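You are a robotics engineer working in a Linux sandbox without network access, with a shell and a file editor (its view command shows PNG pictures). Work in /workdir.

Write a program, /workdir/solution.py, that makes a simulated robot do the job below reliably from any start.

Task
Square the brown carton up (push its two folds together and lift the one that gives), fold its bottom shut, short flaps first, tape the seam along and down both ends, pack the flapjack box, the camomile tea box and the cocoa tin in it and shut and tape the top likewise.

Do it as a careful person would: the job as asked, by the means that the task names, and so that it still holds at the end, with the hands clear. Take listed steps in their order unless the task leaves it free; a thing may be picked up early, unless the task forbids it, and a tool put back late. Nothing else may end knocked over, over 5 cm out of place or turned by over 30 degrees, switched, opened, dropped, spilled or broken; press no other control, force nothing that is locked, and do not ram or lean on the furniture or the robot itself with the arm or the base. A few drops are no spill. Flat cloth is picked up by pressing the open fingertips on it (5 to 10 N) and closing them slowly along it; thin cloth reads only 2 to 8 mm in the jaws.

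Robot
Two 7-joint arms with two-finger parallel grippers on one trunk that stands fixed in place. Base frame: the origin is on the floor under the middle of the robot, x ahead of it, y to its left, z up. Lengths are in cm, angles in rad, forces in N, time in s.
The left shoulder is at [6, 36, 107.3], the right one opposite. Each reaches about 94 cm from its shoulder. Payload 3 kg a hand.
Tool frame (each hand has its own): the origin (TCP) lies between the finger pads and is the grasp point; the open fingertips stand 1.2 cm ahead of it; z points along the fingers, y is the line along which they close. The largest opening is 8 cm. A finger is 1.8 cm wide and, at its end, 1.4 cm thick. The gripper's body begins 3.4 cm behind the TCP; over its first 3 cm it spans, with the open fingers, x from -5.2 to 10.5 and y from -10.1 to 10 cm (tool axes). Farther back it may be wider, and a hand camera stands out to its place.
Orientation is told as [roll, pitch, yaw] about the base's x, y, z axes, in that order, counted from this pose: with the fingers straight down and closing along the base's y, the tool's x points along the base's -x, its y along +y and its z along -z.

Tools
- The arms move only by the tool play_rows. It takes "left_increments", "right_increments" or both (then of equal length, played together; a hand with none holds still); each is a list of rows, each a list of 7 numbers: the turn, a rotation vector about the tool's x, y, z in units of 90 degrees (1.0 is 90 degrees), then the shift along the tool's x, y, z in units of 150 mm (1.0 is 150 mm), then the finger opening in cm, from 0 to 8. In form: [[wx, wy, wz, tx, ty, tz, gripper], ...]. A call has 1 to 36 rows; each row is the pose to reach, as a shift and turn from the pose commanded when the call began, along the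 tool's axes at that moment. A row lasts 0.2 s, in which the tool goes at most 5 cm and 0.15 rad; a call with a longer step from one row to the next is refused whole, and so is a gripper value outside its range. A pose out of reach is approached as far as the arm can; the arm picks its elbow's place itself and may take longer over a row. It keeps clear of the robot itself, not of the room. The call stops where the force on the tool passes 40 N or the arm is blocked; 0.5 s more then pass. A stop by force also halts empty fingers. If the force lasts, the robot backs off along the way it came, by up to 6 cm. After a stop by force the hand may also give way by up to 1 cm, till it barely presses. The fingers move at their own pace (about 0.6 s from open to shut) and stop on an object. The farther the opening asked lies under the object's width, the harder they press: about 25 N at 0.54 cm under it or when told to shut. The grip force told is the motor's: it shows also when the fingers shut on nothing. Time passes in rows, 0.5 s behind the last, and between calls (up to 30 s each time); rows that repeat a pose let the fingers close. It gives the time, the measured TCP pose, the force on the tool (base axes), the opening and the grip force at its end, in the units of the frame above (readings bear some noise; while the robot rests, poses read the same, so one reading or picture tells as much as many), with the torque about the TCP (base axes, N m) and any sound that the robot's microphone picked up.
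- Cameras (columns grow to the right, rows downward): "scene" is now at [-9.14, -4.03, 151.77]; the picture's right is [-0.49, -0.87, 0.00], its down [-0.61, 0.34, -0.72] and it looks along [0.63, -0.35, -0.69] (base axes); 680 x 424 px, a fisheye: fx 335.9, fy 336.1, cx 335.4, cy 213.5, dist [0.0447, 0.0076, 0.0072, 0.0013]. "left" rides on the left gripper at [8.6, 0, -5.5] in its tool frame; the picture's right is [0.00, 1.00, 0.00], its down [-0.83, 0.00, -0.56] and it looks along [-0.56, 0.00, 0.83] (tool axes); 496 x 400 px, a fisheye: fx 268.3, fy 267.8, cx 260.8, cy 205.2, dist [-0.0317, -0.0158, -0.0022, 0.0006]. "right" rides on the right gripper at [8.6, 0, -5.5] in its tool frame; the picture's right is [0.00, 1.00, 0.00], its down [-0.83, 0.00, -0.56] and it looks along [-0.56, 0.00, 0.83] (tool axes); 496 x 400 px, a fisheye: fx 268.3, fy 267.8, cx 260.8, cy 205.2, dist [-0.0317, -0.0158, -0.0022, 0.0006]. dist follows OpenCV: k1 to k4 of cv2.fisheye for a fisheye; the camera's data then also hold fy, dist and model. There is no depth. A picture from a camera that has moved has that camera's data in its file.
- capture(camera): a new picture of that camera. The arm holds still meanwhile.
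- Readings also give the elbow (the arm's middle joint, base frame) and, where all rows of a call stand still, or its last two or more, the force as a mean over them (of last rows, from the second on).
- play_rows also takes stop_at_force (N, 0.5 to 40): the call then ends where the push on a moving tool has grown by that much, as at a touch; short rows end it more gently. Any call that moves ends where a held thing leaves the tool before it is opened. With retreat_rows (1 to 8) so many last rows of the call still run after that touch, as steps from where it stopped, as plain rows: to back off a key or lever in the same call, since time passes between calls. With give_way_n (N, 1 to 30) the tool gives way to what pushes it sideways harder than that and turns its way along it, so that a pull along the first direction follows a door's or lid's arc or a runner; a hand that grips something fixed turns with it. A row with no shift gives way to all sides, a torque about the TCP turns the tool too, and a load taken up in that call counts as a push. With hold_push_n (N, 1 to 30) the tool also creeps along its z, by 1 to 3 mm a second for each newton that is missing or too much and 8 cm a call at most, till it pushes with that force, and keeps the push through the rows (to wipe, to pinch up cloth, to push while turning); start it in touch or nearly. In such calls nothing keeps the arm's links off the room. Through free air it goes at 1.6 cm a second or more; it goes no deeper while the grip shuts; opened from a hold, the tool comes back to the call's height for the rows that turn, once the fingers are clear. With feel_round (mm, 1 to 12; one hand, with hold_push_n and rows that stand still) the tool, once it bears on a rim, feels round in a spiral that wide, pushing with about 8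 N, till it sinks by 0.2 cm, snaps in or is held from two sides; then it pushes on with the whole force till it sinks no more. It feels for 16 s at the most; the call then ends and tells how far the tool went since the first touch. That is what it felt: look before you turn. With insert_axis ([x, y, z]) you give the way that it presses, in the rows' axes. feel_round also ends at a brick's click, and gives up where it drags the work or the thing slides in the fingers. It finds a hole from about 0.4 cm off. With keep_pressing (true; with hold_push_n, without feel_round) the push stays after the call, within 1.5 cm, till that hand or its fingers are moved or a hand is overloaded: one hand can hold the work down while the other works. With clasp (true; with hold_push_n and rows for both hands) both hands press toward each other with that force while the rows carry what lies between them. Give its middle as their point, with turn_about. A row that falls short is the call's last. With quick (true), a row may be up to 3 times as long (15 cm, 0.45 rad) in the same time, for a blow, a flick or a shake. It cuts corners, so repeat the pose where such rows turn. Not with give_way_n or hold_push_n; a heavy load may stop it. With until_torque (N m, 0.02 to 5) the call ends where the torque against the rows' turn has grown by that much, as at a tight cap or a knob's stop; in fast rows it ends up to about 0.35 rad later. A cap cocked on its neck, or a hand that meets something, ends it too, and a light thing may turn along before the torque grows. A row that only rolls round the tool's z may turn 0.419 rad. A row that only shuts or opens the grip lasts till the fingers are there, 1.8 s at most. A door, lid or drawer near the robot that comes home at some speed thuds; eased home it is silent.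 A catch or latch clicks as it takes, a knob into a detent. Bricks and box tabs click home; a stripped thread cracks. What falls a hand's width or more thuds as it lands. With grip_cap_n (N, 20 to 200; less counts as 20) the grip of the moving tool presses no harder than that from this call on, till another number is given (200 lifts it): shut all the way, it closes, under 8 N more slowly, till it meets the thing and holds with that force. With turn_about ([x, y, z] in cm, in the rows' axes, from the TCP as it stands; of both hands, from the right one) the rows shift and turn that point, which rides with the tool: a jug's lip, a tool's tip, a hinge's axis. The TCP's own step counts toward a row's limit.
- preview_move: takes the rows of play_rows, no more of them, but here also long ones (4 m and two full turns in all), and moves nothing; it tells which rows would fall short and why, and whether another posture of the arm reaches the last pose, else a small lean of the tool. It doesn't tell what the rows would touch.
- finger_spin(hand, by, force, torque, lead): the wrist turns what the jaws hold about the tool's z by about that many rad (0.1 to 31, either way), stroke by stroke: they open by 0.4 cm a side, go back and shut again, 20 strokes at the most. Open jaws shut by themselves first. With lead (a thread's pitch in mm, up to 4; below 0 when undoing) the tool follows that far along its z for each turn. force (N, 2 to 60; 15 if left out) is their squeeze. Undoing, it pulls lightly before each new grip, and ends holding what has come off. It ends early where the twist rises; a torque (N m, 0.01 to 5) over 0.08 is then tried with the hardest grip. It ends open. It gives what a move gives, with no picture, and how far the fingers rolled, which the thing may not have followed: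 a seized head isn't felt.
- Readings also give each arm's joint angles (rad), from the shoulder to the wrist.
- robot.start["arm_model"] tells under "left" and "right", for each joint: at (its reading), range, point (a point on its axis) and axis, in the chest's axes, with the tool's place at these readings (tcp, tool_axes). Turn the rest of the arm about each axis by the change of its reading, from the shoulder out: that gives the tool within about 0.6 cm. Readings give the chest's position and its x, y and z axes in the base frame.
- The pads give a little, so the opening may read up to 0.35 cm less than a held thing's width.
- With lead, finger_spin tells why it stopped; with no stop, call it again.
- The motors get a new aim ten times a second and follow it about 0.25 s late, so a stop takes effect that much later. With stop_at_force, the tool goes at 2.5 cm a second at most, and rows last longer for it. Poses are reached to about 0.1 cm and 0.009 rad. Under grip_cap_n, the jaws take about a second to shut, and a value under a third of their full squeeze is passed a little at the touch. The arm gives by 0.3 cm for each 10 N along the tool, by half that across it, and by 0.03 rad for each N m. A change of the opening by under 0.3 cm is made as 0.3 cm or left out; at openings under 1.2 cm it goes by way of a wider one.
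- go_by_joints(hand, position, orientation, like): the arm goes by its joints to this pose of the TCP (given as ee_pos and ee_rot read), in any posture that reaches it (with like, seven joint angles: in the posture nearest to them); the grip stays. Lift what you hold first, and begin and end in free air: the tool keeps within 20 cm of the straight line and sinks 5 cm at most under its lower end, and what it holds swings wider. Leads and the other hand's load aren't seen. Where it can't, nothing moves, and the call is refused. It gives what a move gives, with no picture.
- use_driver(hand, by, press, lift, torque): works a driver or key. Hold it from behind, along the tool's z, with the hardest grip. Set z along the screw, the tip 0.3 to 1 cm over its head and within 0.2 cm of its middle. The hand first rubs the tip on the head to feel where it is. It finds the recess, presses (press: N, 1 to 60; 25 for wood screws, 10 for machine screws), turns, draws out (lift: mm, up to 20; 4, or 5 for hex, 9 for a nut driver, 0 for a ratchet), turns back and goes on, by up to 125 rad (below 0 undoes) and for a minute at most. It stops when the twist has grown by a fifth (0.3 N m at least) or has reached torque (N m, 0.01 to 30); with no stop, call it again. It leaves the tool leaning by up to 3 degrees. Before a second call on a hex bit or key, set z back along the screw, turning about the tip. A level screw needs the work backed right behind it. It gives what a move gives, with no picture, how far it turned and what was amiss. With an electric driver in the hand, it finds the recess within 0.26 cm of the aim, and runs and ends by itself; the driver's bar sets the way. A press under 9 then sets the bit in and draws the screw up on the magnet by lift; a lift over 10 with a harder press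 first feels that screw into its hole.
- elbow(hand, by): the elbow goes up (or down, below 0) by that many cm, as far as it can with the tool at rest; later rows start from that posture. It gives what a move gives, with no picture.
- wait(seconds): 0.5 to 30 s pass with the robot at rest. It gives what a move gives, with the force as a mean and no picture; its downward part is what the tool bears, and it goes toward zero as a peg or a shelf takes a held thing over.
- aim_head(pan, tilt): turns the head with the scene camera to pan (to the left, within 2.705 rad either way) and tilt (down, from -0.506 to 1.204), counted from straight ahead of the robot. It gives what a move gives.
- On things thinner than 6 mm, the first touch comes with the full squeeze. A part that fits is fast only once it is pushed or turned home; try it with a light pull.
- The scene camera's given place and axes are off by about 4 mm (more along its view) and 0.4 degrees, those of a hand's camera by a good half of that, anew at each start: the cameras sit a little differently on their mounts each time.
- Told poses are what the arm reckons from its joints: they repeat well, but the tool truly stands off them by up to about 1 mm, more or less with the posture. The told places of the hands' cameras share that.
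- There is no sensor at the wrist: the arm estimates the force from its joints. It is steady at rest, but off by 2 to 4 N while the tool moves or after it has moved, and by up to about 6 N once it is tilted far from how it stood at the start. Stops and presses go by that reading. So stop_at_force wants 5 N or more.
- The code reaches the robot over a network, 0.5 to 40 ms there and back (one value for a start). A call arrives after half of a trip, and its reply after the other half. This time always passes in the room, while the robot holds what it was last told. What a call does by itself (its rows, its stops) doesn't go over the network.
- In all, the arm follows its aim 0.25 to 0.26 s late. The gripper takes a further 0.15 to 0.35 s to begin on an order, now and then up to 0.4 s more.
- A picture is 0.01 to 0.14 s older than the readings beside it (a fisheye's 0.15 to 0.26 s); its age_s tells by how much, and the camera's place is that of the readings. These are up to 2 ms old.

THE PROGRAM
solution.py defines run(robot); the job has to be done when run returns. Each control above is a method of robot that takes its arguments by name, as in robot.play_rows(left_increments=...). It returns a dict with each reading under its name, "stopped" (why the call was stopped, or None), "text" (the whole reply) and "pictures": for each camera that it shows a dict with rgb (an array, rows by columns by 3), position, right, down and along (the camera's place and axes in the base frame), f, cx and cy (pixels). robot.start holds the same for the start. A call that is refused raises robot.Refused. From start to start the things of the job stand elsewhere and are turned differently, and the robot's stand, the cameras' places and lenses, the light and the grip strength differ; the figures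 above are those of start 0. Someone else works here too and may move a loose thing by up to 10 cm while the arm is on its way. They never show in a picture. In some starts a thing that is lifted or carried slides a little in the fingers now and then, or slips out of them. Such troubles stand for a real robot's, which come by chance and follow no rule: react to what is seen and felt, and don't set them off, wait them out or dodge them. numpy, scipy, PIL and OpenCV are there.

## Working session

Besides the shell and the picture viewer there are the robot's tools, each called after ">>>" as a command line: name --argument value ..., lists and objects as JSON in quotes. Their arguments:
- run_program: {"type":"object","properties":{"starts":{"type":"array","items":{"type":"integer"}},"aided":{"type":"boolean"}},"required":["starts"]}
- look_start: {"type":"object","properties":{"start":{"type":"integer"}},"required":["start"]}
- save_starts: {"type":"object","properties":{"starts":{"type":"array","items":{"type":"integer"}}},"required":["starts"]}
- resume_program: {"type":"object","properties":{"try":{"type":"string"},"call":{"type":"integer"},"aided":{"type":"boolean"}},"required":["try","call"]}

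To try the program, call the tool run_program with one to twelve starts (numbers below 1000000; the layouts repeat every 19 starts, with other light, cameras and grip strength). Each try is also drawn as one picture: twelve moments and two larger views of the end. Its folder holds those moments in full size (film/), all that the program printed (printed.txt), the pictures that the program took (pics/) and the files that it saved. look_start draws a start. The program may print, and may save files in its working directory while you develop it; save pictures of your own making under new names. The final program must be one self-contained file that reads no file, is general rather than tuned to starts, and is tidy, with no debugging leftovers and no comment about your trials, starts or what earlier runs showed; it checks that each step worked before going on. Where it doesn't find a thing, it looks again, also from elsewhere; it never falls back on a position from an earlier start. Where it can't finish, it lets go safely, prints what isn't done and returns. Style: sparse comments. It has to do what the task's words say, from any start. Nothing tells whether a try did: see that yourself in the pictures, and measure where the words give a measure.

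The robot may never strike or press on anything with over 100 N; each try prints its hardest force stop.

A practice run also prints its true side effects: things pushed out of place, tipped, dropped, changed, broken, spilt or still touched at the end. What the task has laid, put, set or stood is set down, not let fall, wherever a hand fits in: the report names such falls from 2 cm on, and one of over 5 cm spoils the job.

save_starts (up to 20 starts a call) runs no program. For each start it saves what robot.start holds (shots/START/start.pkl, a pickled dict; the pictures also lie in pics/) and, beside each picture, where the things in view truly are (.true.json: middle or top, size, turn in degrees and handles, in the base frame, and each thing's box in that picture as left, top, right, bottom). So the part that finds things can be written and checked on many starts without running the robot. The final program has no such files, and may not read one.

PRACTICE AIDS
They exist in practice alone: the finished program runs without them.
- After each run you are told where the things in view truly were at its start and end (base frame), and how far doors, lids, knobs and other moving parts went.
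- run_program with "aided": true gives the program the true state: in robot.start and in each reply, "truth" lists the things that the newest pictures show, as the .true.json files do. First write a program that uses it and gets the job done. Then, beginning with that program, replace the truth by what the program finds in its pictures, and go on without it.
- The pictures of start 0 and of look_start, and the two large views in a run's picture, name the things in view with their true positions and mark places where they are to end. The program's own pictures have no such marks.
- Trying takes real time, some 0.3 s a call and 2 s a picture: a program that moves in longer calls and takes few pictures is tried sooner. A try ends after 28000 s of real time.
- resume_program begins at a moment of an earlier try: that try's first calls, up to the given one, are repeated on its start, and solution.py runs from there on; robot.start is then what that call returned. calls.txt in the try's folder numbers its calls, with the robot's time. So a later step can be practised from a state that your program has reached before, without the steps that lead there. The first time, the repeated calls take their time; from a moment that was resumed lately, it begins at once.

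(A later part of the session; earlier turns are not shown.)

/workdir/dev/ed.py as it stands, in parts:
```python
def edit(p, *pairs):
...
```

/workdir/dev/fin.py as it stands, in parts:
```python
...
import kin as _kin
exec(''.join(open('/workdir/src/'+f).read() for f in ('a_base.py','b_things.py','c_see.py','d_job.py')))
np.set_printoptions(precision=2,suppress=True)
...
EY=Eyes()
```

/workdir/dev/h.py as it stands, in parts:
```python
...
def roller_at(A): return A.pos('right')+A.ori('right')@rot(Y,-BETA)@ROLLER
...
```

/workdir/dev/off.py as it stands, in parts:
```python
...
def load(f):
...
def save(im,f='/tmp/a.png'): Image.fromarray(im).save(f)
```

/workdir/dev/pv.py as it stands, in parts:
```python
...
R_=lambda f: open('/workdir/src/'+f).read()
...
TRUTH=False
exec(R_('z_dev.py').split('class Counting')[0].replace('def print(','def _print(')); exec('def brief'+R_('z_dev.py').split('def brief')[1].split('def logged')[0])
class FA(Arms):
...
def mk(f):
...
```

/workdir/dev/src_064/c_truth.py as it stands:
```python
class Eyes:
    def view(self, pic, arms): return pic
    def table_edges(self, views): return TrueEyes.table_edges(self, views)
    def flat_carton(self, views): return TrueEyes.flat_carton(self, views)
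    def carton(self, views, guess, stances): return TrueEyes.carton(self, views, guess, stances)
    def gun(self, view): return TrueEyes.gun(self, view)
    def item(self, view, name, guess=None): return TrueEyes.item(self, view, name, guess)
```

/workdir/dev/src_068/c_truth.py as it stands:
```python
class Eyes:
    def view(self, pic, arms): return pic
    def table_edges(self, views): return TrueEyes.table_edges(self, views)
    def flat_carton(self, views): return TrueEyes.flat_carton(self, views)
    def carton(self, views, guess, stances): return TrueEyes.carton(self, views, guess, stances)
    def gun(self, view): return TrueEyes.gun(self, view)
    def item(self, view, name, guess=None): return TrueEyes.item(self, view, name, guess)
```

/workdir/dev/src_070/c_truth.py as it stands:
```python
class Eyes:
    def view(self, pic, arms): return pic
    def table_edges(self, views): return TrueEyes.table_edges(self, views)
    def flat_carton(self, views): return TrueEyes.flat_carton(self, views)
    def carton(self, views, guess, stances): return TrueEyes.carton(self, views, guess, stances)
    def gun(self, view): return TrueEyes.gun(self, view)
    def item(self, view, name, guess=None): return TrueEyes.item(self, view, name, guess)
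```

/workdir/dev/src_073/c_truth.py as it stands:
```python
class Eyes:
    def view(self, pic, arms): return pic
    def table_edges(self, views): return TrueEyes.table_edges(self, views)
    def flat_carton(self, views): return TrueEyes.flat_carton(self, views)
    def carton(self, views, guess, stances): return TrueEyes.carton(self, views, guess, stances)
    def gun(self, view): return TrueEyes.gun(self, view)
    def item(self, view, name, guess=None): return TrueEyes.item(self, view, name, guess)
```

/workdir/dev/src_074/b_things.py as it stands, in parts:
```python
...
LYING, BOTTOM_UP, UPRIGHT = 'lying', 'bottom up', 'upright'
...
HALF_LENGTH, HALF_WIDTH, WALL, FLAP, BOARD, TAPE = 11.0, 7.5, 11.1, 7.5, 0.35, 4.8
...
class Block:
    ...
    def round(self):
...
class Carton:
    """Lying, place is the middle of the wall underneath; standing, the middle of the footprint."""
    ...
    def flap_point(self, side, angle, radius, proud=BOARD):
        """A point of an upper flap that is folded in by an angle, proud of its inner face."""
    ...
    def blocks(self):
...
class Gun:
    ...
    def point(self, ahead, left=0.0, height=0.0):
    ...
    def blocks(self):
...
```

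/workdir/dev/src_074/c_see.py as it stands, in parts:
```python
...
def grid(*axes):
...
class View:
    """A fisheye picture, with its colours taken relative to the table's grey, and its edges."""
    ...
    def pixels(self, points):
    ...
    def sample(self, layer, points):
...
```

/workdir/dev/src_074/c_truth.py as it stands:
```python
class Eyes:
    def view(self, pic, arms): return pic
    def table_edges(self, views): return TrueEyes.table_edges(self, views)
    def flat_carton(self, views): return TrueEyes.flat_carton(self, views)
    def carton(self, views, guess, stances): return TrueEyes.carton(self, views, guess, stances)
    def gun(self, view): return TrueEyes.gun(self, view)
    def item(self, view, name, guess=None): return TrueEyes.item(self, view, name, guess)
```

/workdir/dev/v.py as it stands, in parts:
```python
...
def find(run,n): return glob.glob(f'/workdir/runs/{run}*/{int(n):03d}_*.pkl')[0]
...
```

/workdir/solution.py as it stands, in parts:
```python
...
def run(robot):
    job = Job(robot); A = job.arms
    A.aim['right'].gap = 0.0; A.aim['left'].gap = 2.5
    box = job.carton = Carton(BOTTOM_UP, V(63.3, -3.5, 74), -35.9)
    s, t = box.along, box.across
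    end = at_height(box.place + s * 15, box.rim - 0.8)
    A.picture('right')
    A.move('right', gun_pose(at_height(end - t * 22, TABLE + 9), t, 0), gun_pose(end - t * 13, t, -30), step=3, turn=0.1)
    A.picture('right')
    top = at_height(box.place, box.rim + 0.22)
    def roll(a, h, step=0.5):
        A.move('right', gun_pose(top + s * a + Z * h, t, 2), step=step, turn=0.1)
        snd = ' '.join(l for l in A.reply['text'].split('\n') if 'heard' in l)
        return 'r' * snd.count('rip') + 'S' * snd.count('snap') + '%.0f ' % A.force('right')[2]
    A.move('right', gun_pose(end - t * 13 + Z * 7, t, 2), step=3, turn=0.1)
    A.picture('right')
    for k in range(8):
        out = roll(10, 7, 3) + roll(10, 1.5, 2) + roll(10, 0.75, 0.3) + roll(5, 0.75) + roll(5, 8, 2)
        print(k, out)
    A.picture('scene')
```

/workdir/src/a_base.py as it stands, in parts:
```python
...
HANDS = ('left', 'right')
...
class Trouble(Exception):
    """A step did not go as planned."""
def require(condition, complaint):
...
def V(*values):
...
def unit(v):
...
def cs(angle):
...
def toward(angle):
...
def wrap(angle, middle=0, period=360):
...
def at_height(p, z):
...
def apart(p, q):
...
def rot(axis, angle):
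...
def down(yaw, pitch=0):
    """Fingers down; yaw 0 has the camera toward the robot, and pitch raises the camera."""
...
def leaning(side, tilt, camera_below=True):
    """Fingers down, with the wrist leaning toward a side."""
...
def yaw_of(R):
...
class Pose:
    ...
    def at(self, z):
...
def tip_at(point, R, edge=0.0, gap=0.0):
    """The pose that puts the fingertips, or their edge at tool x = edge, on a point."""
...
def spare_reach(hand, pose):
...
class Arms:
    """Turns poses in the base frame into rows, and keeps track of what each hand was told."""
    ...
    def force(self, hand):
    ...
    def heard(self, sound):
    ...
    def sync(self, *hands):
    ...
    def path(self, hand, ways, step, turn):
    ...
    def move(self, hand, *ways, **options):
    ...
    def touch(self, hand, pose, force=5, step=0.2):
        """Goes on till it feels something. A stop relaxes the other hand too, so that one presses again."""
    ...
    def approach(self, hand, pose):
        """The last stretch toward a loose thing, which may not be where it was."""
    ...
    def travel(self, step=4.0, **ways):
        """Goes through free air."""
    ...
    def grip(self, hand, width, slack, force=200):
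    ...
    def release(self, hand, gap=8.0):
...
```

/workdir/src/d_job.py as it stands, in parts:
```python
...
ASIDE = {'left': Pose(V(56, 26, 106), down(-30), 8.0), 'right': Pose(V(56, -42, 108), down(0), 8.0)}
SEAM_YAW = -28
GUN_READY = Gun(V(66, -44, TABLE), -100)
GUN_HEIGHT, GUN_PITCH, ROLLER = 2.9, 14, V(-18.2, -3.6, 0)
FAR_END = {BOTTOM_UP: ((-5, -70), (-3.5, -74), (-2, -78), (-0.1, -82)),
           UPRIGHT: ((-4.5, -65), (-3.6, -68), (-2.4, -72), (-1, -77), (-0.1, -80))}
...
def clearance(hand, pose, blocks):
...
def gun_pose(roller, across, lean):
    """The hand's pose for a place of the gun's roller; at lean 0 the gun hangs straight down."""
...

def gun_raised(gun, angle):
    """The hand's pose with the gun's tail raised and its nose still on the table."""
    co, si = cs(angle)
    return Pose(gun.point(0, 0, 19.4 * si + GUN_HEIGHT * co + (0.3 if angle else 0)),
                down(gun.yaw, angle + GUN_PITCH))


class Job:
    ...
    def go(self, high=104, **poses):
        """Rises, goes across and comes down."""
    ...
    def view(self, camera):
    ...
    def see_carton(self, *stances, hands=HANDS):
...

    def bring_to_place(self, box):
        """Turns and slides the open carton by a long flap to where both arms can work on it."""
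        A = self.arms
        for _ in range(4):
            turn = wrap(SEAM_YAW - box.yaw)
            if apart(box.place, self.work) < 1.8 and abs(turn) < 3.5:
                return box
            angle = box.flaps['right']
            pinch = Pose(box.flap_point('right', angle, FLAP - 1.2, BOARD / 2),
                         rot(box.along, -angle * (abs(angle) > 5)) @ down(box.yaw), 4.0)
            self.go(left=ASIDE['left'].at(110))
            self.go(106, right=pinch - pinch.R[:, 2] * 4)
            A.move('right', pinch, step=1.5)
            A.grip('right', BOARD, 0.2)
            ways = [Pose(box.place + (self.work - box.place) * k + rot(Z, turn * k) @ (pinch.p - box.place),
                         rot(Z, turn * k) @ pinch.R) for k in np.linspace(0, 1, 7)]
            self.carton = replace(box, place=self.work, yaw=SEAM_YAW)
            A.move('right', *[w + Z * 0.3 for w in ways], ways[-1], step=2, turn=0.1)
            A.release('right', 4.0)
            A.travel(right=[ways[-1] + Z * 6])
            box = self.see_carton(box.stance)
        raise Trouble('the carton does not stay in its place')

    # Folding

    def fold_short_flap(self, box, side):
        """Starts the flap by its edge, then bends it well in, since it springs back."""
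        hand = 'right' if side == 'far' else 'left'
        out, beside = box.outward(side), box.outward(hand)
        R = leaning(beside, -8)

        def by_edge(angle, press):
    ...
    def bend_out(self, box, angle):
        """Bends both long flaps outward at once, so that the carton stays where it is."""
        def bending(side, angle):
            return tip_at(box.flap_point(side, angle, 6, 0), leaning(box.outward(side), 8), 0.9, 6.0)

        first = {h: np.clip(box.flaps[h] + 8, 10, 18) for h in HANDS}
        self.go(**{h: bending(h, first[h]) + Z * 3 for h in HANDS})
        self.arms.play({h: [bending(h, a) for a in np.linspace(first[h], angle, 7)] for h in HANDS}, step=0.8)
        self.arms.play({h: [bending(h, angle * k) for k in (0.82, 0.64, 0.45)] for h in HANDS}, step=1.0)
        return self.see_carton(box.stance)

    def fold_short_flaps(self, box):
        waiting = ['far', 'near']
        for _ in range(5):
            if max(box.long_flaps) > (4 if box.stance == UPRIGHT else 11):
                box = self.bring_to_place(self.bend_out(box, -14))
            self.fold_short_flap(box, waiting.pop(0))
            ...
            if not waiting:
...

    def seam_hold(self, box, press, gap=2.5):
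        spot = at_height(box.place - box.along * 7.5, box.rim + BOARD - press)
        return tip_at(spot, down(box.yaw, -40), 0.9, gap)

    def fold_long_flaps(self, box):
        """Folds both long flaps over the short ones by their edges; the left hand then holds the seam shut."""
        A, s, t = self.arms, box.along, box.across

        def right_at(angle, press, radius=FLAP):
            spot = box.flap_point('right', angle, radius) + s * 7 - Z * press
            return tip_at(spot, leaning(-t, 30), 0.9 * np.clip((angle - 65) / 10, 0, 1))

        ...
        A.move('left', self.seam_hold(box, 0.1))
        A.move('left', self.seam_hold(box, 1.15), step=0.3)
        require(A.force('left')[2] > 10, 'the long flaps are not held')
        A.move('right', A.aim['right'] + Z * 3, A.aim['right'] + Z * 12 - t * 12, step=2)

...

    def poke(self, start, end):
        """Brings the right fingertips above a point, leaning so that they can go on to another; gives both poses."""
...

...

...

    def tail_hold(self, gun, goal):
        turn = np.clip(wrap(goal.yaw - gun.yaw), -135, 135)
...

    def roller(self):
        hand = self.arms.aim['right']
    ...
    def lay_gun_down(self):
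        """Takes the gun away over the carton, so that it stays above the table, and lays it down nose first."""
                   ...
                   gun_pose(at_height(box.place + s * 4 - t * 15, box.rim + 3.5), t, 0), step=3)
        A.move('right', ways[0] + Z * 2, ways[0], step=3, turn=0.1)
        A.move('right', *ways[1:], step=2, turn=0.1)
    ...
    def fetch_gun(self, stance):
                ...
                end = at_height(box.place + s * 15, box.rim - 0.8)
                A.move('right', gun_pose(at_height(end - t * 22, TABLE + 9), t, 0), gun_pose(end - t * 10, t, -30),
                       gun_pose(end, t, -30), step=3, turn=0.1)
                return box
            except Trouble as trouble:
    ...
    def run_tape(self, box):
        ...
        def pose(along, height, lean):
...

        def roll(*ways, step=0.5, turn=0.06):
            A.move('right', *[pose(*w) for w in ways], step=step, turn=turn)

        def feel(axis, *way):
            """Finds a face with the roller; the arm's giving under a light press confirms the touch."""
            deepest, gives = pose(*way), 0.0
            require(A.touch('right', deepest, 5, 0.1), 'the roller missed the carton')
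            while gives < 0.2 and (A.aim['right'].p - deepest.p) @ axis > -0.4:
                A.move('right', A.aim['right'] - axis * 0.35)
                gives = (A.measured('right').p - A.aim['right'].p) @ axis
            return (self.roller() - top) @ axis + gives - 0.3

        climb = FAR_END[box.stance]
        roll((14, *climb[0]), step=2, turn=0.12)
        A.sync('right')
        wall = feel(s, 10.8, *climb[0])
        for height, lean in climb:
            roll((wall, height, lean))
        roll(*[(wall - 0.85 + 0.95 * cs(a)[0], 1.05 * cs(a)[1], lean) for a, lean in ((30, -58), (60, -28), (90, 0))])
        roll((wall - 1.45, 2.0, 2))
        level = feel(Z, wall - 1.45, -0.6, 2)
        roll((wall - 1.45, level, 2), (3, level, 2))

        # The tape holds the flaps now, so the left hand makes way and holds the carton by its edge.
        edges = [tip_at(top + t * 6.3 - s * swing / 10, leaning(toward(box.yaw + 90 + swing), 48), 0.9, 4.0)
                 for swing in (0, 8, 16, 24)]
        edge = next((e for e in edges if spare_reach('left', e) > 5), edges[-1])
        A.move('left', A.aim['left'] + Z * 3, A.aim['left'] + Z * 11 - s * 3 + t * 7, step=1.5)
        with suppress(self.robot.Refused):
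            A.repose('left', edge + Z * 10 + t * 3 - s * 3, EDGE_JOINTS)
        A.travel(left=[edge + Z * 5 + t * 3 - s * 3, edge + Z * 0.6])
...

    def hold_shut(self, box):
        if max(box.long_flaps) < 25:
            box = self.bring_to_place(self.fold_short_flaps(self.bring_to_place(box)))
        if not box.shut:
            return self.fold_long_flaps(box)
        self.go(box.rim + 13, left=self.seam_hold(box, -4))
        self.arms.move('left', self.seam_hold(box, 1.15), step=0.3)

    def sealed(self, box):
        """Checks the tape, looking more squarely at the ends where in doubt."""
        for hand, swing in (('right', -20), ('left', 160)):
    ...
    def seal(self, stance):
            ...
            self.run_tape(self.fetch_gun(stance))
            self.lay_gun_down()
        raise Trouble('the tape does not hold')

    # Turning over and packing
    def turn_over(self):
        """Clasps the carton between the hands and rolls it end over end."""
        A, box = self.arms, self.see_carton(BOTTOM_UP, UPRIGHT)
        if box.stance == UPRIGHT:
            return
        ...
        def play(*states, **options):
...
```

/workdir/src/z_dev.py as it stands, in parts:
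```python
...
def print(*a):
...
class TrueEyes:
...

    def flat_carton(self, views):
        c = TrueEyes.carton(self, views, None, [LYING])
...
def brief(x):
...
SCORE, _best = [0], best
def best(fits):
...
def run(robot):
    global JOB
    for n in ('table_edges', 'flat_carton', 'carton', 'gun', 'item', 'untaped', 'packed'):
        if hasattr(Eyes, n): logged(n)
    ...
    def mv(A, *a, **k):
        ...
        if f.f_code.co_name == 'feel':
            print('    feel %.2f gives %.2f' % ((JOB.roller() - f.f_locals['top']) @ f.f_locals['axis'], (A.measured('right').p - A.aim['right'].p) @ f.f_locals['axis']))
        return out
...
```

View /tmp/a.png

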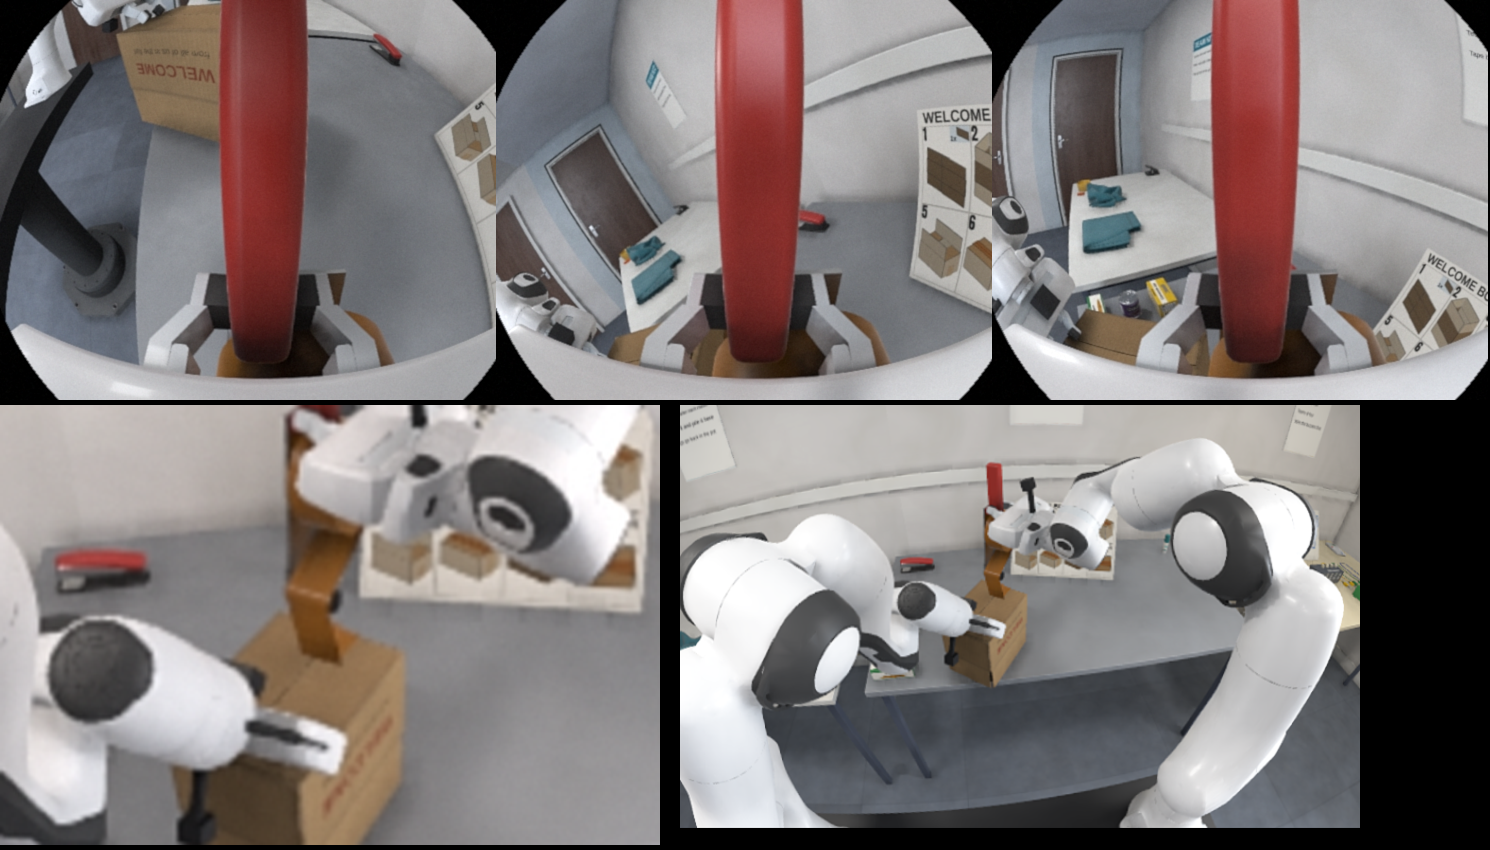

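```bash
cd /workdir && python - <<'E'
exec(open('dev/ed.py').read())
edit('d_job.py',
("""        A, box = self.arms, self.see_carton(BOTTOM_UP, UPRIGHT)
        if box.stance == UPRIGHT:""",
"""        A, box = self.arms, self.see_carton(*{BOTTOM_UP, self.carton.stance})
        if box.stance == UPRIGHT:"""),
(("    def bring_to_place(self, box):","    # Folding"),
'''    def draw_by_flap(self, box, turn):
        A, angle = self.arms, box.flaps['right']
        pinch = Pose(box.flap_point('right', angle, FLAP - 1.2, BOARD / 2),
                     rot(box.along, -angle * (abs(angle) > 5)) @ down(box.yaw), 4.0)
        self.go(left=ASIDE['left'].at(110))
        self.go(106, right=pinch - pinch.R[:, 2] * 4)
        A.move('right', pinch, step=1.5)
        A.grip('right', BOARD, 0.2)
        ways = [Pose(box.place + (self.work - box.place) * k + rot(Z, turn * k) @ (pinch.p - box.place),
                     rot(Z, turn * k) @ pinch.R) for k in np.linspace(0, 1, 7)]
        self.carton = replace(box, place=self.work, yaw=SEAM_YAW)
        A.move('right', *[w + Z * 0.3 for w in ways], ways[-1], step=2, turn=0.1)
        A.release('right', 4.0)
        A.travel(right=[ways[-1] + Z * 6])

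    def slide_between_hands(self, box, turn):
        """Takes the two walls that face the arms between the open hands, and turns as far as the arms allow."""
        side = wrap(box.yaw, 85, 90)
        half = BOARD + (HALF_LENGTH if abs(toward(side) @ box.along) > 0.5 else HALF_WIDTH)
        turn = np.clip(side + turn, 30, 140) - side

        def clasping(hand, share, stand_off):
            middle = at_height(box.place + (self.work - box.place) * share, box.rim - 3.5)
            out = toward(side + turn * share + 180 * (hand == 'right'))
            return tip_at(middle + out * (half + stand_off), leaning(out, 35), -0.9, 8.0)

        self.go(box.rim + 13, **{h: clasping(h, 0, 3) for h in HANDS})
        self.arms.play({h: [clasping(h, 0, -0.3)] for h in HANDS}, step=0.6)
        self.carton = replace(box, place=self.work, yaw=box.yaw + turn)
        self.arms.play({h: [clasping(h, k, -0.3) for k in np.linspace(0, 1, 12)] for h in HANDS}, step=1.5, turn=0.08)
        self.arms.play({h: [clasping(h, 1, 3)] for h in HANDS}, step=1)

    def bring_to_place(self, box):
        """Turns and slides the standing carton to where both arms can work on it."""
        for _ in range(5):
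            turn, folded = wrap(SEAM_YAW - box.yaw), box.flaps['right'] > 25
            if apart(box.place, self.work) < (4 if folded else 1.8) and abs(turn) < (12 if folded else 3.5):
                return box
            (self.slide_between_hands if folded else self.draw_by_flap)(box, turn)
            box = self.see_carton(box.stance)
        raise Trouble('the carton does not stay in its place')

'''),
("""        first = {h: np.clip(box.flaps[h] + 8, 10, 18) for h in HANDS}""",
"""        first = {h: np.clip(1.4 * box.flaps[h] + 5, 10, 26) for h in HANDS}"""),
("""[bending(h, angle * k) for k in (0.82, 0.64, 0.45)] for h in HANDS}, step=1.0)""",
"""[bending(h, min(angle + k, 8)) for k in (20, 40, 60)] for h in HANDS}, step=1.0)"""),
("self.bend_out(box, -14)","self.bend_out(box, -38)"),
("""        return tip_at(spot, down(box.yaw, -40), 0.9, gap)
""","""        return tip_at(spot, down(box.yaw, -40), 0.9, gap)

    def press_seam(self, box):
        for press in (0.65, 0.9, 1.15):
            self.arms.move('left', self.seam_hold(box, press), step=0.3)
            if self.arms.force('left')[2] > 22:
                break
        require(self.arms.force('left')[2] > 10, 'the long flaps are not held')
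"""),
("""        A.move('left', self.seam_hold(box, 1.15), step=0.3)
        require(A.force('left')[2] > 10, 'the long flaps are not held')
""","""        self.press_seam(box)
"""),
(("    def poke(self, start, end):","    def tail_hold("),
'''    def plan_poke(self, start, end):
        """The easiest way for the right fingertips from one point to another, as (ease, first pose, last pose)."""
        carton, gun = self.carton.blocks(), self.gun.blocks()

        def plan(R):
            first, last = tip_at(start, R), tip_at(end, R)
            room = min(clearance('right', first, carton), clearance('right', last, carton),
                       clearance('right', first, gun) + 1, spare_reach('right', first + Z * 4),
                       spare_reach('right', last), 2)
            return min(room, 6 * room) - abs(wrap(yaw_of(R) - 20)) / 200 - R[2, 2], first, last

        return best(plan(rot(toward(side + 90), tilt) @ down(yaw)) for side in (-175, -140, -105, -70)
                    for tilt in (0, 15, 30, 42) for yaw in range(-75, 166, 15))

    def hover(self, pose):
        require(spare_reach('right', pose) > -1, 'the tape gun is out of reach')
        self.go(100, right=pose + Z * 4 - pose.R[:, 2] * 10)
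        self.arms.travel(2, right=[pose + Z * 4, pose + Z * 1.5])

    def rake_gun(self):
        """Draws a flat gun toward open table with the fingertips on its plate or handle."""
        A, gun = self.arms, self.gun
        spots = [gun.point(k, 1, 5.5) for k in (7.6, 3, 11)] if gun.tilt else [gun.point(k, 0, 4.6) for k in (-2, -8)]
        stroke = at_height(GUN_READY.point(0) + X * 4 - spots[0], 0)
        stroke = unit(stroke) * np.clip(np.linalg.norm(stroke), 6, 22)
        plans = [self.plan_poke(spot, spot + stroke) for spot in spots]
        first = (plans[0] if plans[0][0] > 0 else best(plans))[1]
        self.hover(first)
        require(A.touch('right', first - Z * 1.8), 'the fingers missed the tape gun')
        press = A.aim['right'] - Z * 0.4
        self.gun = replace(gun, place=gun.place + stroke)
        A.move('right', press, press + stroke, step=1.2)
        A.travel(right=[A.aim['right'] + Z * 10])

    def topple_gun(self):
        """Tips a gun that stands on edge toward open table, or pushes it on if there is no room for that."""
        top = self.gun.point(7.6, 0, 10.9)
        onward = unit(at_height(GUN_READY.point(0, 4) - top, 0))

        def plan(angle):
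            way, broadside = toward(self.gun.yaw + angle), abs(cs(angle)[1])
            ease, first, last = self.plan_poke(top - way * (8.5 - 3 * broadside) - Z * 2.8, top + way * 4)
            return ease + 4 * broadside + 1.5 * way @ onward, first, last

        _, first, last = best(map(plan, range(0, 360, 30)))
        self.hover(first)
        self.arms.approach('right', first)
        self.gun = None
        self.arms.move('right', last, step=0.8)
        self.arms.travel(right=[last + Z * 10])

'''),
(("    def roller(self):","        A.move('right', ways[0] + Z * 2"),
'''    def lay_gun_down(self, headroom):
        """Takes the gun away over the carton, so that it stays above the table, and lays it down nose first."""
        A, box = self.arms, self.carton
        s, t, roller = box.along, box.across, roller_at(A.aim['right'])
        ways = [gun_raised(GUN_READY, a) for a in (55, 45, 35, 25, 15, 5, 0)]
        if (roller - box.place) @ t > -11:
            tail = A.aim['right'].R @ rot(Y, -GUN_PITCH) @ X
            lean = np.clip(np.degrees(np.arctan2(-tail @ s, tail @ Z)), -50, 36)
            clear, high = roller + s * np.clip((roller - box.place) @ s, -2, 2), box.rim + headroom
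            A.move('right', gun_pose(clear, t, lean), gun_pose(at_height(clear, high), t, lean / 4),
                   gun_pose(at_height(box.place + s * 4 - t * 15, high), t, 0), step=3)
'''),
("""def gun_raised(gun, angle):""","""def roller_at(pose):
    return pose.p + pose.R @ rot(Y, -GUN_PITCH) @ ROLLER


def gun_raised(gun, angle):"""),
("""gun_pose(end - t * 10, t, -30),
                       gun_pose(end, t, -30), step=3, turn=0.1)
""","""gun_pose(end - t * 13, t, -30),
                       step=3, turn=0.1)
                require(self.eyes.gun_sits_well(self.view('right'), A.measured('right')), 'the tape gun has slid')
                A.move('right', gun_pose(end, t, -30), step=3)
"""),
(("        def roll(*ways, step=0.5","        # The tape holds"),
'''        def roll(*ways, step=0.5, turn=0.06):
            """Gives whether tape was heard to come off the roll."""
            A.move('right', *[pose(*w) for w in ways], step=step, turn=turn)
            lag = roller_at(A.measured('right')) - roller_at(A.aim['right'])
            require(abs(lag @ s) < 0.9, 'the roller is stuck')
            return A.heard('rip')

        def feel(axis, *way):
            """Finds a face with the roller; the arm's giving under a light press confirms the touch."""
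            deepest, gives = pose(*way), 0.0
            require(A.touch('right', deepest, 5, 0.1), 'the roller missed the carton')
            while gives < 0.2:
                require((A.aim['right'].p - deepest.p) @ axis > -0.4, 'the roller missed the carton')
                A.move('right', A.aim['right'] - axis * 0.35)
                gives = (A.measured('right').p - A.aim['right'].p) @ axis
            return (roller_at(A.aim['right']) - top) @ axis + gives - 0.3

        climb = FAR_END[box.stance]
        roll((14, *climb[0]), step=2, turn=0.12)
        A.sync('right')
        wall = feel(s, 10.6, *climb[0])
        require(wall < 13.5, 'the tape gun has slid')
        runs = [roll((wall, height, lean)) for height, lean in climb]
        roll(*[(wall - 0.85 + 0.95 * cs(a)[0], 1.05 * cs(a)[1], lean) for a, lean in ((30, -58), (60, -28), (90, 0))])
        roll((wall - 1.45, 1.5, 2), (wall - 2.2, 2.0, 2))
        level = feel(Z, wall - 2.2, -0.6, 2)
        runs += [roll((along, level, 2)) for along in (wall - 2.2, 7.5, 3)]
        require(any(runs), 'no tape comes off the gun')

'''),
(("    def hold_shut(self, box):","    def sealed("),
'''    def hold_shut(self, box):
        if max(box.long_flaps) < 25 and min(box.flaps['far'], box.flaps['near']) < 47:
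            box = self.fold_short_flaps(self.bring_to_place(box))
        box = self.bring_to_place(box)
        if not box.shut:
            return self.fold_long_flaps(box)
        self.go(box.rim + 13, left=self.seam_hold(box, -4))
        self.press_seam(box)

'''),
("""            self.lay_gun_down()
        raise""","""            self.lay_gun_down(3.5)
        raise"""),
("""                self.lay_gun_down()

""","""                self.lay_gun_down(9)

"""),
)
edit('c_see.py',
("""    def flat_carton(self, views):""",
'''    def gun_sits_well(self, view, hand):
        """Whether the handle reaches as far past the hand's camera as it does in a sound hold."""
        handle = grid(np.arange(4, 9.1, 0.5), [-0.5, 0, 0.5], [-1.5]) @ (hand.R @ rot(Y, -GUN_PITCH)).T
        return (view.sample(view.red, hand.p + handle)[0].reshape(-1, 3).max(1) > 0.45).all()

    def flat_carton(self, views):'''))
edit('z_dev.py',("(JOB.roller() - ","(roller_at(A.aim['right']) - "),("'untaped', 'packed')","'untaped', 'packed', 'gun_sits_well')"))
E
cat dev/fin.py; python - <<'E'
import sys; sys.path.insert(0,'/workdir/dev')
exec(open('/workdir/dev/pv.py').read()); exec(R_('d_job.py'))
from PIL import Image
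for f in sorted(glob.glob('/workdir/runs/07[78]*/pics/2*_right.png')):
    c=json.load(open(f[:-3]+'json')); c['rgb']=np.array(Image.open(f).convert('RGB'))
    M=np.column_stack([c[k] for k in ('right','down','along')]); Mt=np.array([[0,1,0],[-.83,0,-.56],[-.56,0,.83]]).T
    R=M@np.linalg.inv(Mt); p=V(*c['position'])-R@V(8.6,0,-5.5)
    class A:
        def measured(s,h): return Pose(p,R) if h=='right' else Pose(V(0,0,0),np.eye(3))
        def width(s,h): return 2.2
    v=View(c,A()); h=grid(np.arange(4, 10.1, 1), [0], [-1.5]) @ (R @ rot(Y, -GUN_PITCH)).T
    print(f[-30:],EY.gun_sits_well(v,Pose(p,R)),v.pixels(p+h)[:,1],np.round(v.sample(v.red,p+h)[0],2))
E
```

```text
import sys,glob,json,numpy as np
from PIL import Image
sys.path.insert(0,'/workdir/dev')
import kin as _kin
exec(''.join(open('/workdir/src/'+f).read() for f in ('a_base.py','b_things.py','c_see.py','d_job.py')))
np.set_printoptions(precision=2,suppress=True)
class NoArms:
    def __init__(s,pic,cam):
        ax=np.column_stack([pic[k] for k in ('right','down','along')])
        T=np.column_stack([(0,1,0),(-.83,0,-.56),(-.56,0,.83)]); R=Rotation.from_matrix(ax@np.linalg.inv(T)).as_matrix()
        s.pose=Pose(V(*pic['position'])-R@V(8.6,0,-5.5),R); s.cam=cam
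    def measured(s,h): return s.pose
    def width(s,h): return 8.0
def vw(run,n):
    f=glob.glob(f'/workdir/runs/{run}*/pics/{n:03d}_*.png')[0]
    p=json.load(open(f[:-4]+'.json')); p['rgb']=np.array(Image.open(f).convert('RGB'))
    v=View(p,NoArms(p,f)); v.pic=p; return v
EY=Eyes()
077_start70/pics/219_right.png False [237.8 199.5 157.2 112.7  68.7  28.1  -7.2] [0. 0. 0. 0. 0. 0. 0.]
078_start72/pics/220_right.png True [237.9 199.6 157.2 112.7  68.8  28.2  -7.2] [1.  1.  1.  0.9 0.7 0.8 0. ]
078_start72/pics/223_right.png True [237.8 199.5 157.2 112.7  68.8  28.2  -7.2] [1.  1.  1.  0.9 0.6 0.5 0. ]
078_start72/pics/226_right.png True [237.8 199.5 157.2 112.7  68.8  28.2  -7.2] [0.9 1.  1.  1.  0.8 0.7 0. ]
```

```bash
cd /workdir && sed -i 's/max(1) > 0.45).all()/max(1) > 0.25).all()/' src/c_see.py && python - <<'E'
exec(open('/workdir/dev/pv.py').read())
vs=[mk(find('076_start68',n)) for n in (498,499,502)]
g=Carton(UPRIGHT,V(62.2,-1.6,74),-34.2)
t=time.time(); print(brief(EY.carton(vs,g,[UPRIGHT],2)),SCORE[0],time.time()-t)
t=time.time(); print(brief(EY.carton(vs[:2],g,[UPRIGHT],2)),SCORE[0],time.time()-t)
E
cat > dev/x_slide.py <<'E'

def _t(self):
    global SEAM_YAW
    home = self.work
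    for place, yaw in ((V(71, -16, 74), 41), (V(60, 10, 74), -88)):
        self.work, SEAM_YAW = place, yaw
        box = self.see_carton(BOTTOM_UP)
        while abs(wrap(yaw - box.yaw)) > 8:
            self.slide_between_hands(box, wrap(yaw - box.yaw))
            box = self.see_carton(BOTTOM_UP)
        self.work, SEAM_YAW = home, -28
        self.carton = replace(box, place=home, yaw=-28)
        self.bring_to_place(self.see_carton(BOTTOM_UP))
Job.turn_over = _t
Job.attempt = lambda self, step: step() or True
E
python mk.py --resume 076_start72 4 --last 4 --extra dev/x_slide.py
```

```text
upright (71.1,-17.6) 40.3 sk87 r44 l42 f92 n86 1.0931840501975454 6.0151143074035645
upright (70.9,-17.7) 39.9 sk87 r42 l93 f86 n90 0.9671259445820698 4.445769548416138
resume at call 220
```

>>> resume_program --try "076_start72" --call 220 --aided true

```text
start 72: the program crashed; ended at 502 s after 10 calls; force stops 0; side effects: none; picture: runs/079_start72/film.png
truly, at the start (base frame, cm): brown carton middle [66.1, -29.8, 74.2], turned -98.0 degrees; flapjack box middle [69.5, -5.8, 76.1], turned 68.0 degrees; brown carton inside top [61.2, -29.1, 81.8], turned -98.0 degrees; camomile tea box middle [83.6, 8.1, 76.4], turned 13.0 degrees; cocoa tin middle [71.1, 6.5, 76.8], turned -6.0 degrees; brown carton back bottom flap middle [54.7, -43.3, 75.1], turned to 0.0 degrees (shut 90.0, open 0.0); brown carton back wall middle [64.0, -44.6, 75.1], turned to 178.0 degrees (shut 90.0, open 0.0); brown carton front bottom flap middle [56.8, -28.5, 74.2], turned to 0.0 degrees (shut 90.0, open 0.0); brown carton left bottom flap middle [57.7, -25.0, 74.8], turned to 0.0 degrees (shut 90.0, open 0.0); brown carton back top flap middle [73.3, -45.9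, 75.1], turned to 0.0 degrees (shut 90.0, open 0.0); brown carton left wall middle [66.6, -26.3, 74.8], turned to 2.0 degrees (shut 90.0, open 0.0); brown carton front top flap middle [75.4, -31.1, 74.2], turned to 0.0 degrees (shut 90.0, open 0.0)
truly, at the end (base frame, cm): brown carton middle [66.9, -29.6, 87.1], turned 40.0 degrees; flapjack box middle [59.2, 26.0, 76.1], turned 90.0 degrees; brown carton inside top [62.0, -23.7, 92.1], turned 40.0 degrees; camomile tea box middle [78.2, 26.1, 76.4], turned 90.0 degrees; cocoa tin middle [68.8, 26.2, 76.8], turned 25.0 degrees; brown carton right wall middle [70.8, -16.3, 87.1], turned to 87.5 degrees (shut 90.0, open 0.0); brown carton front bottom flap middle [64.5, -26.6, 92.7], turned to 90.2 degrees (shut 90.0, open 0.0); brown carton back bottom flap middle [60.0, -20.3, 92.7], turned to 90.2 degrees (shut 90.0, open 0.0); brown carton back wall middle [57.5, -17.4, 87.1], turned to 92.5 degrees (shut 90.0, open 0.0); brown carton right top flap middle [70.8, -16.3, 78.2], turned to -0.0 degrees (shut 90.0, open 0.0); brown carton front top flap middle [66.9, -29.6, 77.8], turned to -0.2 degrees (shut 90.0, open 0.0); brown carton left bottom flap middle [56.7, -28.3, 92.3], turned to 89.9 degrees (shut 90.0, open 0.0); brown carton back top flap middle [57.6, -17.4, 77.8], turned to 0.7 degrees (shut 90.0, open 0.0); brown carton left wall middle [53.6, -30.7, 87.1], turned to 87.5 degrees (shut 90.0, open 0.0); brown carton left top flap middle [53.6, -30.7, 78.2], turned to 0.0 degrees (shut 90.0, open 0.0); red tape gun middle [67.1, -48.4, 76.9], turned -100.0 degrees
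truly, parts that move: brown carton back bottom flap turns from 90 (shut) to 0 (open) degrees: 0 at the start, 0 to 90.3 on the way, 90.2 at the end; brown carton back wall turns from 90 (shut) to 0 (open) degrees: 178 at the start, 92.4 to 178 on the way, 92.5 at the end; brown carton front bottom flap turns from 90 (shut) to 0 (open) degrees: 0 at the start, 0 to 90.3 on the way, 90.2 at the end; brown carton left bottom flap turns from 90 (shut) to 0 (open) degrees: 0 at the start, 0 to 90 on the way, 89.9 at the end; brown carton back top flap turns from 90 (shut) to 0 (open) degrees: 0 at the start, 0 to 0.8 on the way, 0.7 at the end; brown carton left wall turns from 90 (shut) to 0 (open) degrees: 2 at the start, 2 to 87.6 on the way, 87.5 at the end; brown carton front top flap turns from 90 (shut) to 0 (open) degrees: 0 at the start, -1.6 to 0 on the way, -0.2 at the end; brown carton left top flap turns from 90 (shut) to 0 (open) degrees: 0 at the start, 0 to 0 on the way, 0 at the end
Traceback (most recent call last):
  File "solution.py", line 1884, in run
    if not job.attempt(step):
           ~~~~~~~~~~~^^^^^^
  File "solution.py", line 1901, in <lambda>
    Job.attempt = lambda self, step: step() or True
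                                     ~~~~^^
  File "solution.py", line 1896, in _t
    box = self.see_carton(BOTTOM_UP)
  File "solution.py", line 876, in see_carton
    self.stand_back(hands)
    ~~~~~~~~~~~~~~~^^^^^^^
  File "solution.py", line 858, in stand_back
    self.go(**poses)
    ~~~~~~~^^^^^^^^^
  File "solution.py", line 850, in go
    self.arms.travel(**ways)
    ~~~~~~~~~~~~~~~~^^^^^^^^
  File "solution.py", line 239, in travel
    self.play({h: self.unwound(h, w) for h, w in ways.items()}, step=step)
    ~~~~~~~~~^^^^^^^^^^^^^^^^^^^^^^^^^^^^^^^^^^^^^^^^^^^^^^^^^^^^^^^^^^^^^
  File "solution.py", line 194, in play
    require(np.linalg.norm(goal.p - got.p) < 1.5 and
    ~~~~~~~^^^^^^^^^^^^^^^^^^^^^^^^^^^^^^^^^^^^^^^^^
  File "solution.py", line 25, in require
    raise Trouble(complaint)
<run_path>.Trouble: the right hand fell short
```

```bash
cd /workdir; cut -c1-170 runs/079_start72/log.txt
```

```text
== 4 turn the carton over 220
  225 carton 0.98 bottom up (63.8,-3.8) -35.2 sk87 r90 l90 f90 n90 TAPED  | true bottom up (63.6,-3.6) -34.0 sk88 r90 l90 n90 f90 3s
  SHORT 229 ['right h, approached as far as the arm can: row 4 (row 4: the arm is stretched; short by 0.9 cm and 0.0 rad)']
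  SHORT 230 ['right h, approached as far as the arm can: row 2 (row 2: the arm is stretched; short by 3.6 cm and 0.0 rad)']
```

```bash
cd /workdir && tail -12 runs/079_start72/calls.txt | tr '\n' ';'; ls runs/079_start72/film; python - <<'E'
from PIL import Image
im=Image.open('/workdir/runs/079_start72/film.png'); im.crop((0,400,1280,1000)).save('/tmp/a.png')
E
```

```text
219 480.9 s capture;220 480.9 s capture;221 482.8 s play_rows;222 484.8 s go_by_joints;223 485.8 s wait;224 485.8 s capture;225 485.9 s capture;226 492.9 s play_rows;227 494.6 s play_rows;228 499.7 s play_rows;229 501.0 s play_rows;230 501.9 s play_rows;00_381s.png
01_381s.png
02_407s.png
03_407s.png
04_429s.png
05_429s.png
06_455s.png
07_455s.png
08_480s.png
09_480s.png
10_502s.png
11_502s.png
```

View /tmp/a.png

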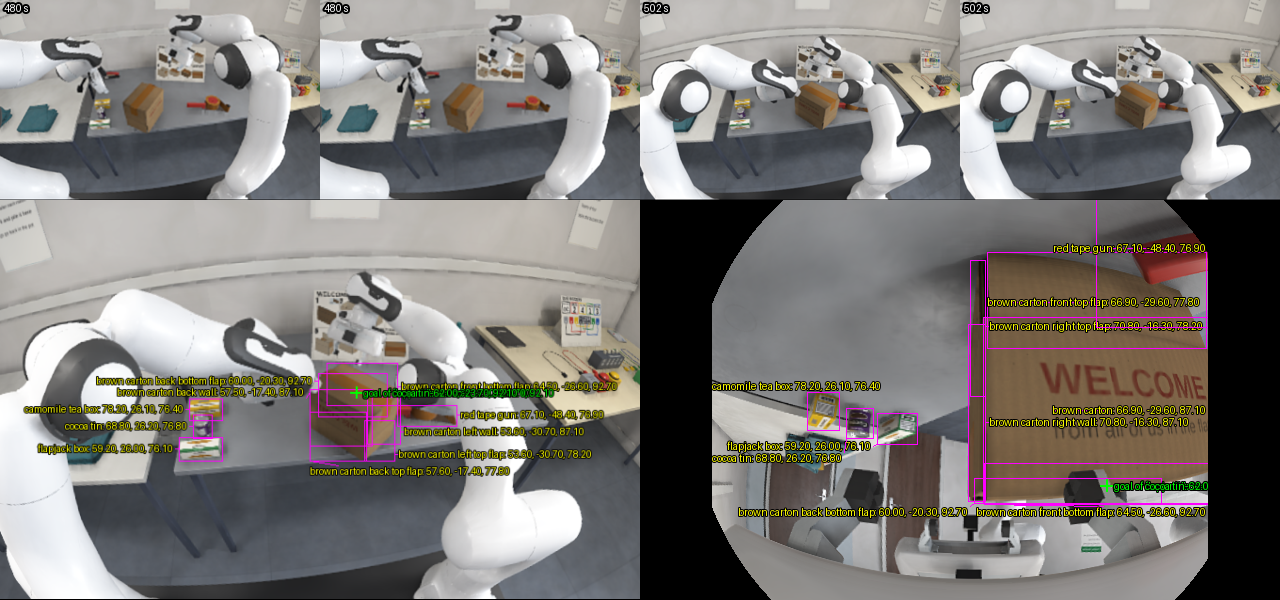

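```bash
cd /workdir && cat > dev/x_slide.py <<'E'

def _t(self):
    A = self.arms
    box = self.see_carton(BOTTOM_UP)
    play = Arms.play
    def pl(A, ways, **k):
        if len(ways.get('left', ())) == 12:
            for i in range(0, 12, 2):
                play(A, {h: w[i:i + 2] for h, w in ways.items()}, **k)
                c = TrueEyes.carton(None, [self.robot.capture(camera='scene')], None, None)
                print(i, brief(c), (A.measured('left').p + A.measured('right').p) / 2, A.force('left'), A.force('right'))
        else:
            return play(A, ways, **k)
    Arms.play = pl
    self.work = V(68, -14, 74)
    self.slide_between_hands(box, 70)
    print(brief(TrueEyes.carton(None, [self.robot.capture(camera='scene')], None, None)))
Job.turn_over = _t
E
python mk.py --resume 076_start72 4 --last 4 --extra dev/x_slide.py
```

```text
resume at call 220
```

>>> resume_program --try "076_start72" --call 220 --aided true

```text
start 72: the program ran to its end; ended at 502 s after 20 calls; force stops 0; side effects: none; picture: runs/080_start72/film.png
truly, at the start (base frame, cm): brown carton middle [66.1, -29.8, 74.2], turned -98.0 degrees; flapjack box middle [69.5, -5.8, 76.1], turned 68.0 degrees; brown carton inside top [61.2, -29.1, 81.8], turned -98.0 degrees; camomile tea box middle [83.6, 8.1, 76.4], turned 13.0 degrees; cocoa tin middle [71.1, 6.5, 76.8], turned -6.0 degrees; brown carton back bottom flap middle [54.7, -43.3, 75.1], turned to 0.0 degrees (shut 90.0, open 0.0); brown carton back wall middle [64.0, -44.6, 75.1], turned to 178.0 degrees (shut 90.0, open 0.0); brown carton front bottom flap middle [56.8, -28.5, 74.2], turned to 0.0 degrees (shut 90.0, open 0.0); brown carton left bottom flap middle [57.7, -25.0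, 74.8], turned to 0.0 degrees (shut 90.0, open 0.0); brown carton back top flap middle [73.3, -45.9, 75.1], turned to 0.0 degrees (shut 90.0, open 0.0); brown carton left wall middle [66.6, -26.3, 74.8], turned to 2.0 degrees (shut 90.0, open 0.0); brown carton front top flap middle [75.4, -31.1, 74.2], turned to 0.0 degrees (shut 90.0, open 0.0)
truly, at the end (base frame, cm): brown carton middle [65.2, -25.4, 87.1], turned 35.0 degrees; flapjack box middle [59.2, 26.0, 76.1], turned 90.0 degrees; brown carton inside top [60.8, -19.1, 92.1], turned 35.0 degrees; camomile tea box middle [78.2, 26.1, 76.4], turned 90.0 degrees; cocoa tin middle [68.8, 26.2, 76.8], turned 25.0 degrees; brown carton back wall middle [56.9, -12.5, 87.1], turned to 92.5 degrees (shut 90.0, open 0.0); brown carton back bottom flap middle [59.1, -15.6, 92.7], turned to 90.2 degrees (shut 90.0, open 0.0); brown carton front bottom flap middle [63.0, -22.3, 92.7], turned to 90.2 degrees (shut 90.0, open 0.0); brown carton right wall middle [70.2, -12.5, 87.1], turned to 87.5 degrees (shut 90.0, open 0.0); brown carton back top flap middle [56.9, -12.5, 77.8], turned to 0.7 degrees (shut 90.0, open 0.0); brown carton front top flap middle [65.2, -25.4, 77.8], turned to -0.1 degrees (shut 90.0, open 0.0); brown carton right top flap middle [70.2, -12.5, 78.2], turned to -0.0 degrees (shut 90.0, open 0.0); brown carton left bottom flap middle [55.1, -23.3, 92.3], turned to 89.9 degrees (shut 90.0, open 0.0); brown carton left wall middle [51.9, -25.4, 87.1], turned to 87.5 degrees (shut 90.0, open 0.0); brown carton left top flap middle [51.9, -25.4, 78.2], turned to 0.0 degrees (shut 90.0, open 0.0); red tape gun middle [67.1, -48.4, 76.9], turned -100.0 degrees
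truly, parts that move: brown carton back bottom flap turns from 90 (shut) to 0 (open) degrees: 0 at the start, 0 to 90.3 on the way, 90.2 at the end; brown carton back wall turns from 90 (shut) to 0 (open) degrees: 178 at the start, 92.5 to 178 on the way, 92.5 at the end; brown carton front bottom flap turns from 90 (shut) to 0 (open) degrees: 0 at the start, 0 to 90.2 on the way, 90.2 at the end; brown carton left bottom flap turns from 90 (shut) to 0 (open) degrees: 0 at the start, 0 to 89.9 on the way, 89.9 at the end; brown carton back top flap turns from 90 (shut) to 0 (open) degrees: 0 at the start, 0 to 0.8 on the way, 0.7 at the end; brown carton left wall turns from 90 (shut) to 0 (open) degrees: 2 at the start, 2 to 87.5 on the way, 87.5 at the end; brown carton front top flap turns from 90 (shut) to 0 (open) degrees: 0 at the start, -0.3 to 0 on the way, -0.1 at the end; brown carton right bottom flap turns from 90 (shut) to 0 (open) degrees: 89.9 at the start, 89.9 to 89.9 on the way, 89.9 at the end
240 DONE 240
```

```bash
cd /workdir && cut -c1-170 runs/080_start72/log.txt
```

```text
== 4 turn the carton over 220
  224 carton 1.15 bottom up (63.4,-3.6) -34.3 sk91 r90 l90 f90 n90 TAPED  | true bottom up (63.6,-3.6) -34.0 sk88 r90 l90 n90 f90 3s
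0 bottom up (63.2,-4.0) -28.0 sk88 r90 l90 n90 f90 [63.9 -4.4 89.6] [ 3.3  5.5 -3. ] [-2.  -5.5  0.7]
2 bottom up (61.9,-5.6) -15.0 sk88 r90 l90 n90 f90 [64.8 -6.3 89.6] [ 0.8  5.3 -1.6] [-0.3 -3.3  0.1]
4 bottom up (60.5,-8.0) -2.0 sk88 r90 l90 n90 f90 [65.5 -8.3 89.7] [ 1.5  6.  -2.8] [-1.  -2.4 -1.1]
6 bottom up (59.8,-11.4) 10.0 sk88 r90 l90 n90 f90 [ 66.4 -10.2  89.7] [ 1.3  3.9 -2.4] [ 0.1 -3.4  0.7]
8 bottom up (60.0,-15.2) 22.0 sk88 r90 l90 n90 f90 [ 67.2 -12.1  89.7] [-0.6  5.5 -1.8] [ 1.5 -4.6  0.1]
10 bottom up (61.1,-18.9) 35.0 sk88 r90 l90 n90 f90 [ 68.  -14.1  89.7] [-1.5  4.3 -2.6] [ 2.7 -3.   0.8]
bottom up (61.1,-18.9) 35.0 sk88 r90 l90 n90 f90
DONE 240
```

```bash
cd /workdir && sed -i 's/clasping(h, 0, -0.3)/clasping(h, 0, -0.7)/; s/clasping(h, k, -0.3)/clasping(h, k, -0.7)/' src/d_job.py && python mk.py --resume 076_start72 4 --last 4 --extra dev/x_slide.py
```

```text
resume at call 220
```

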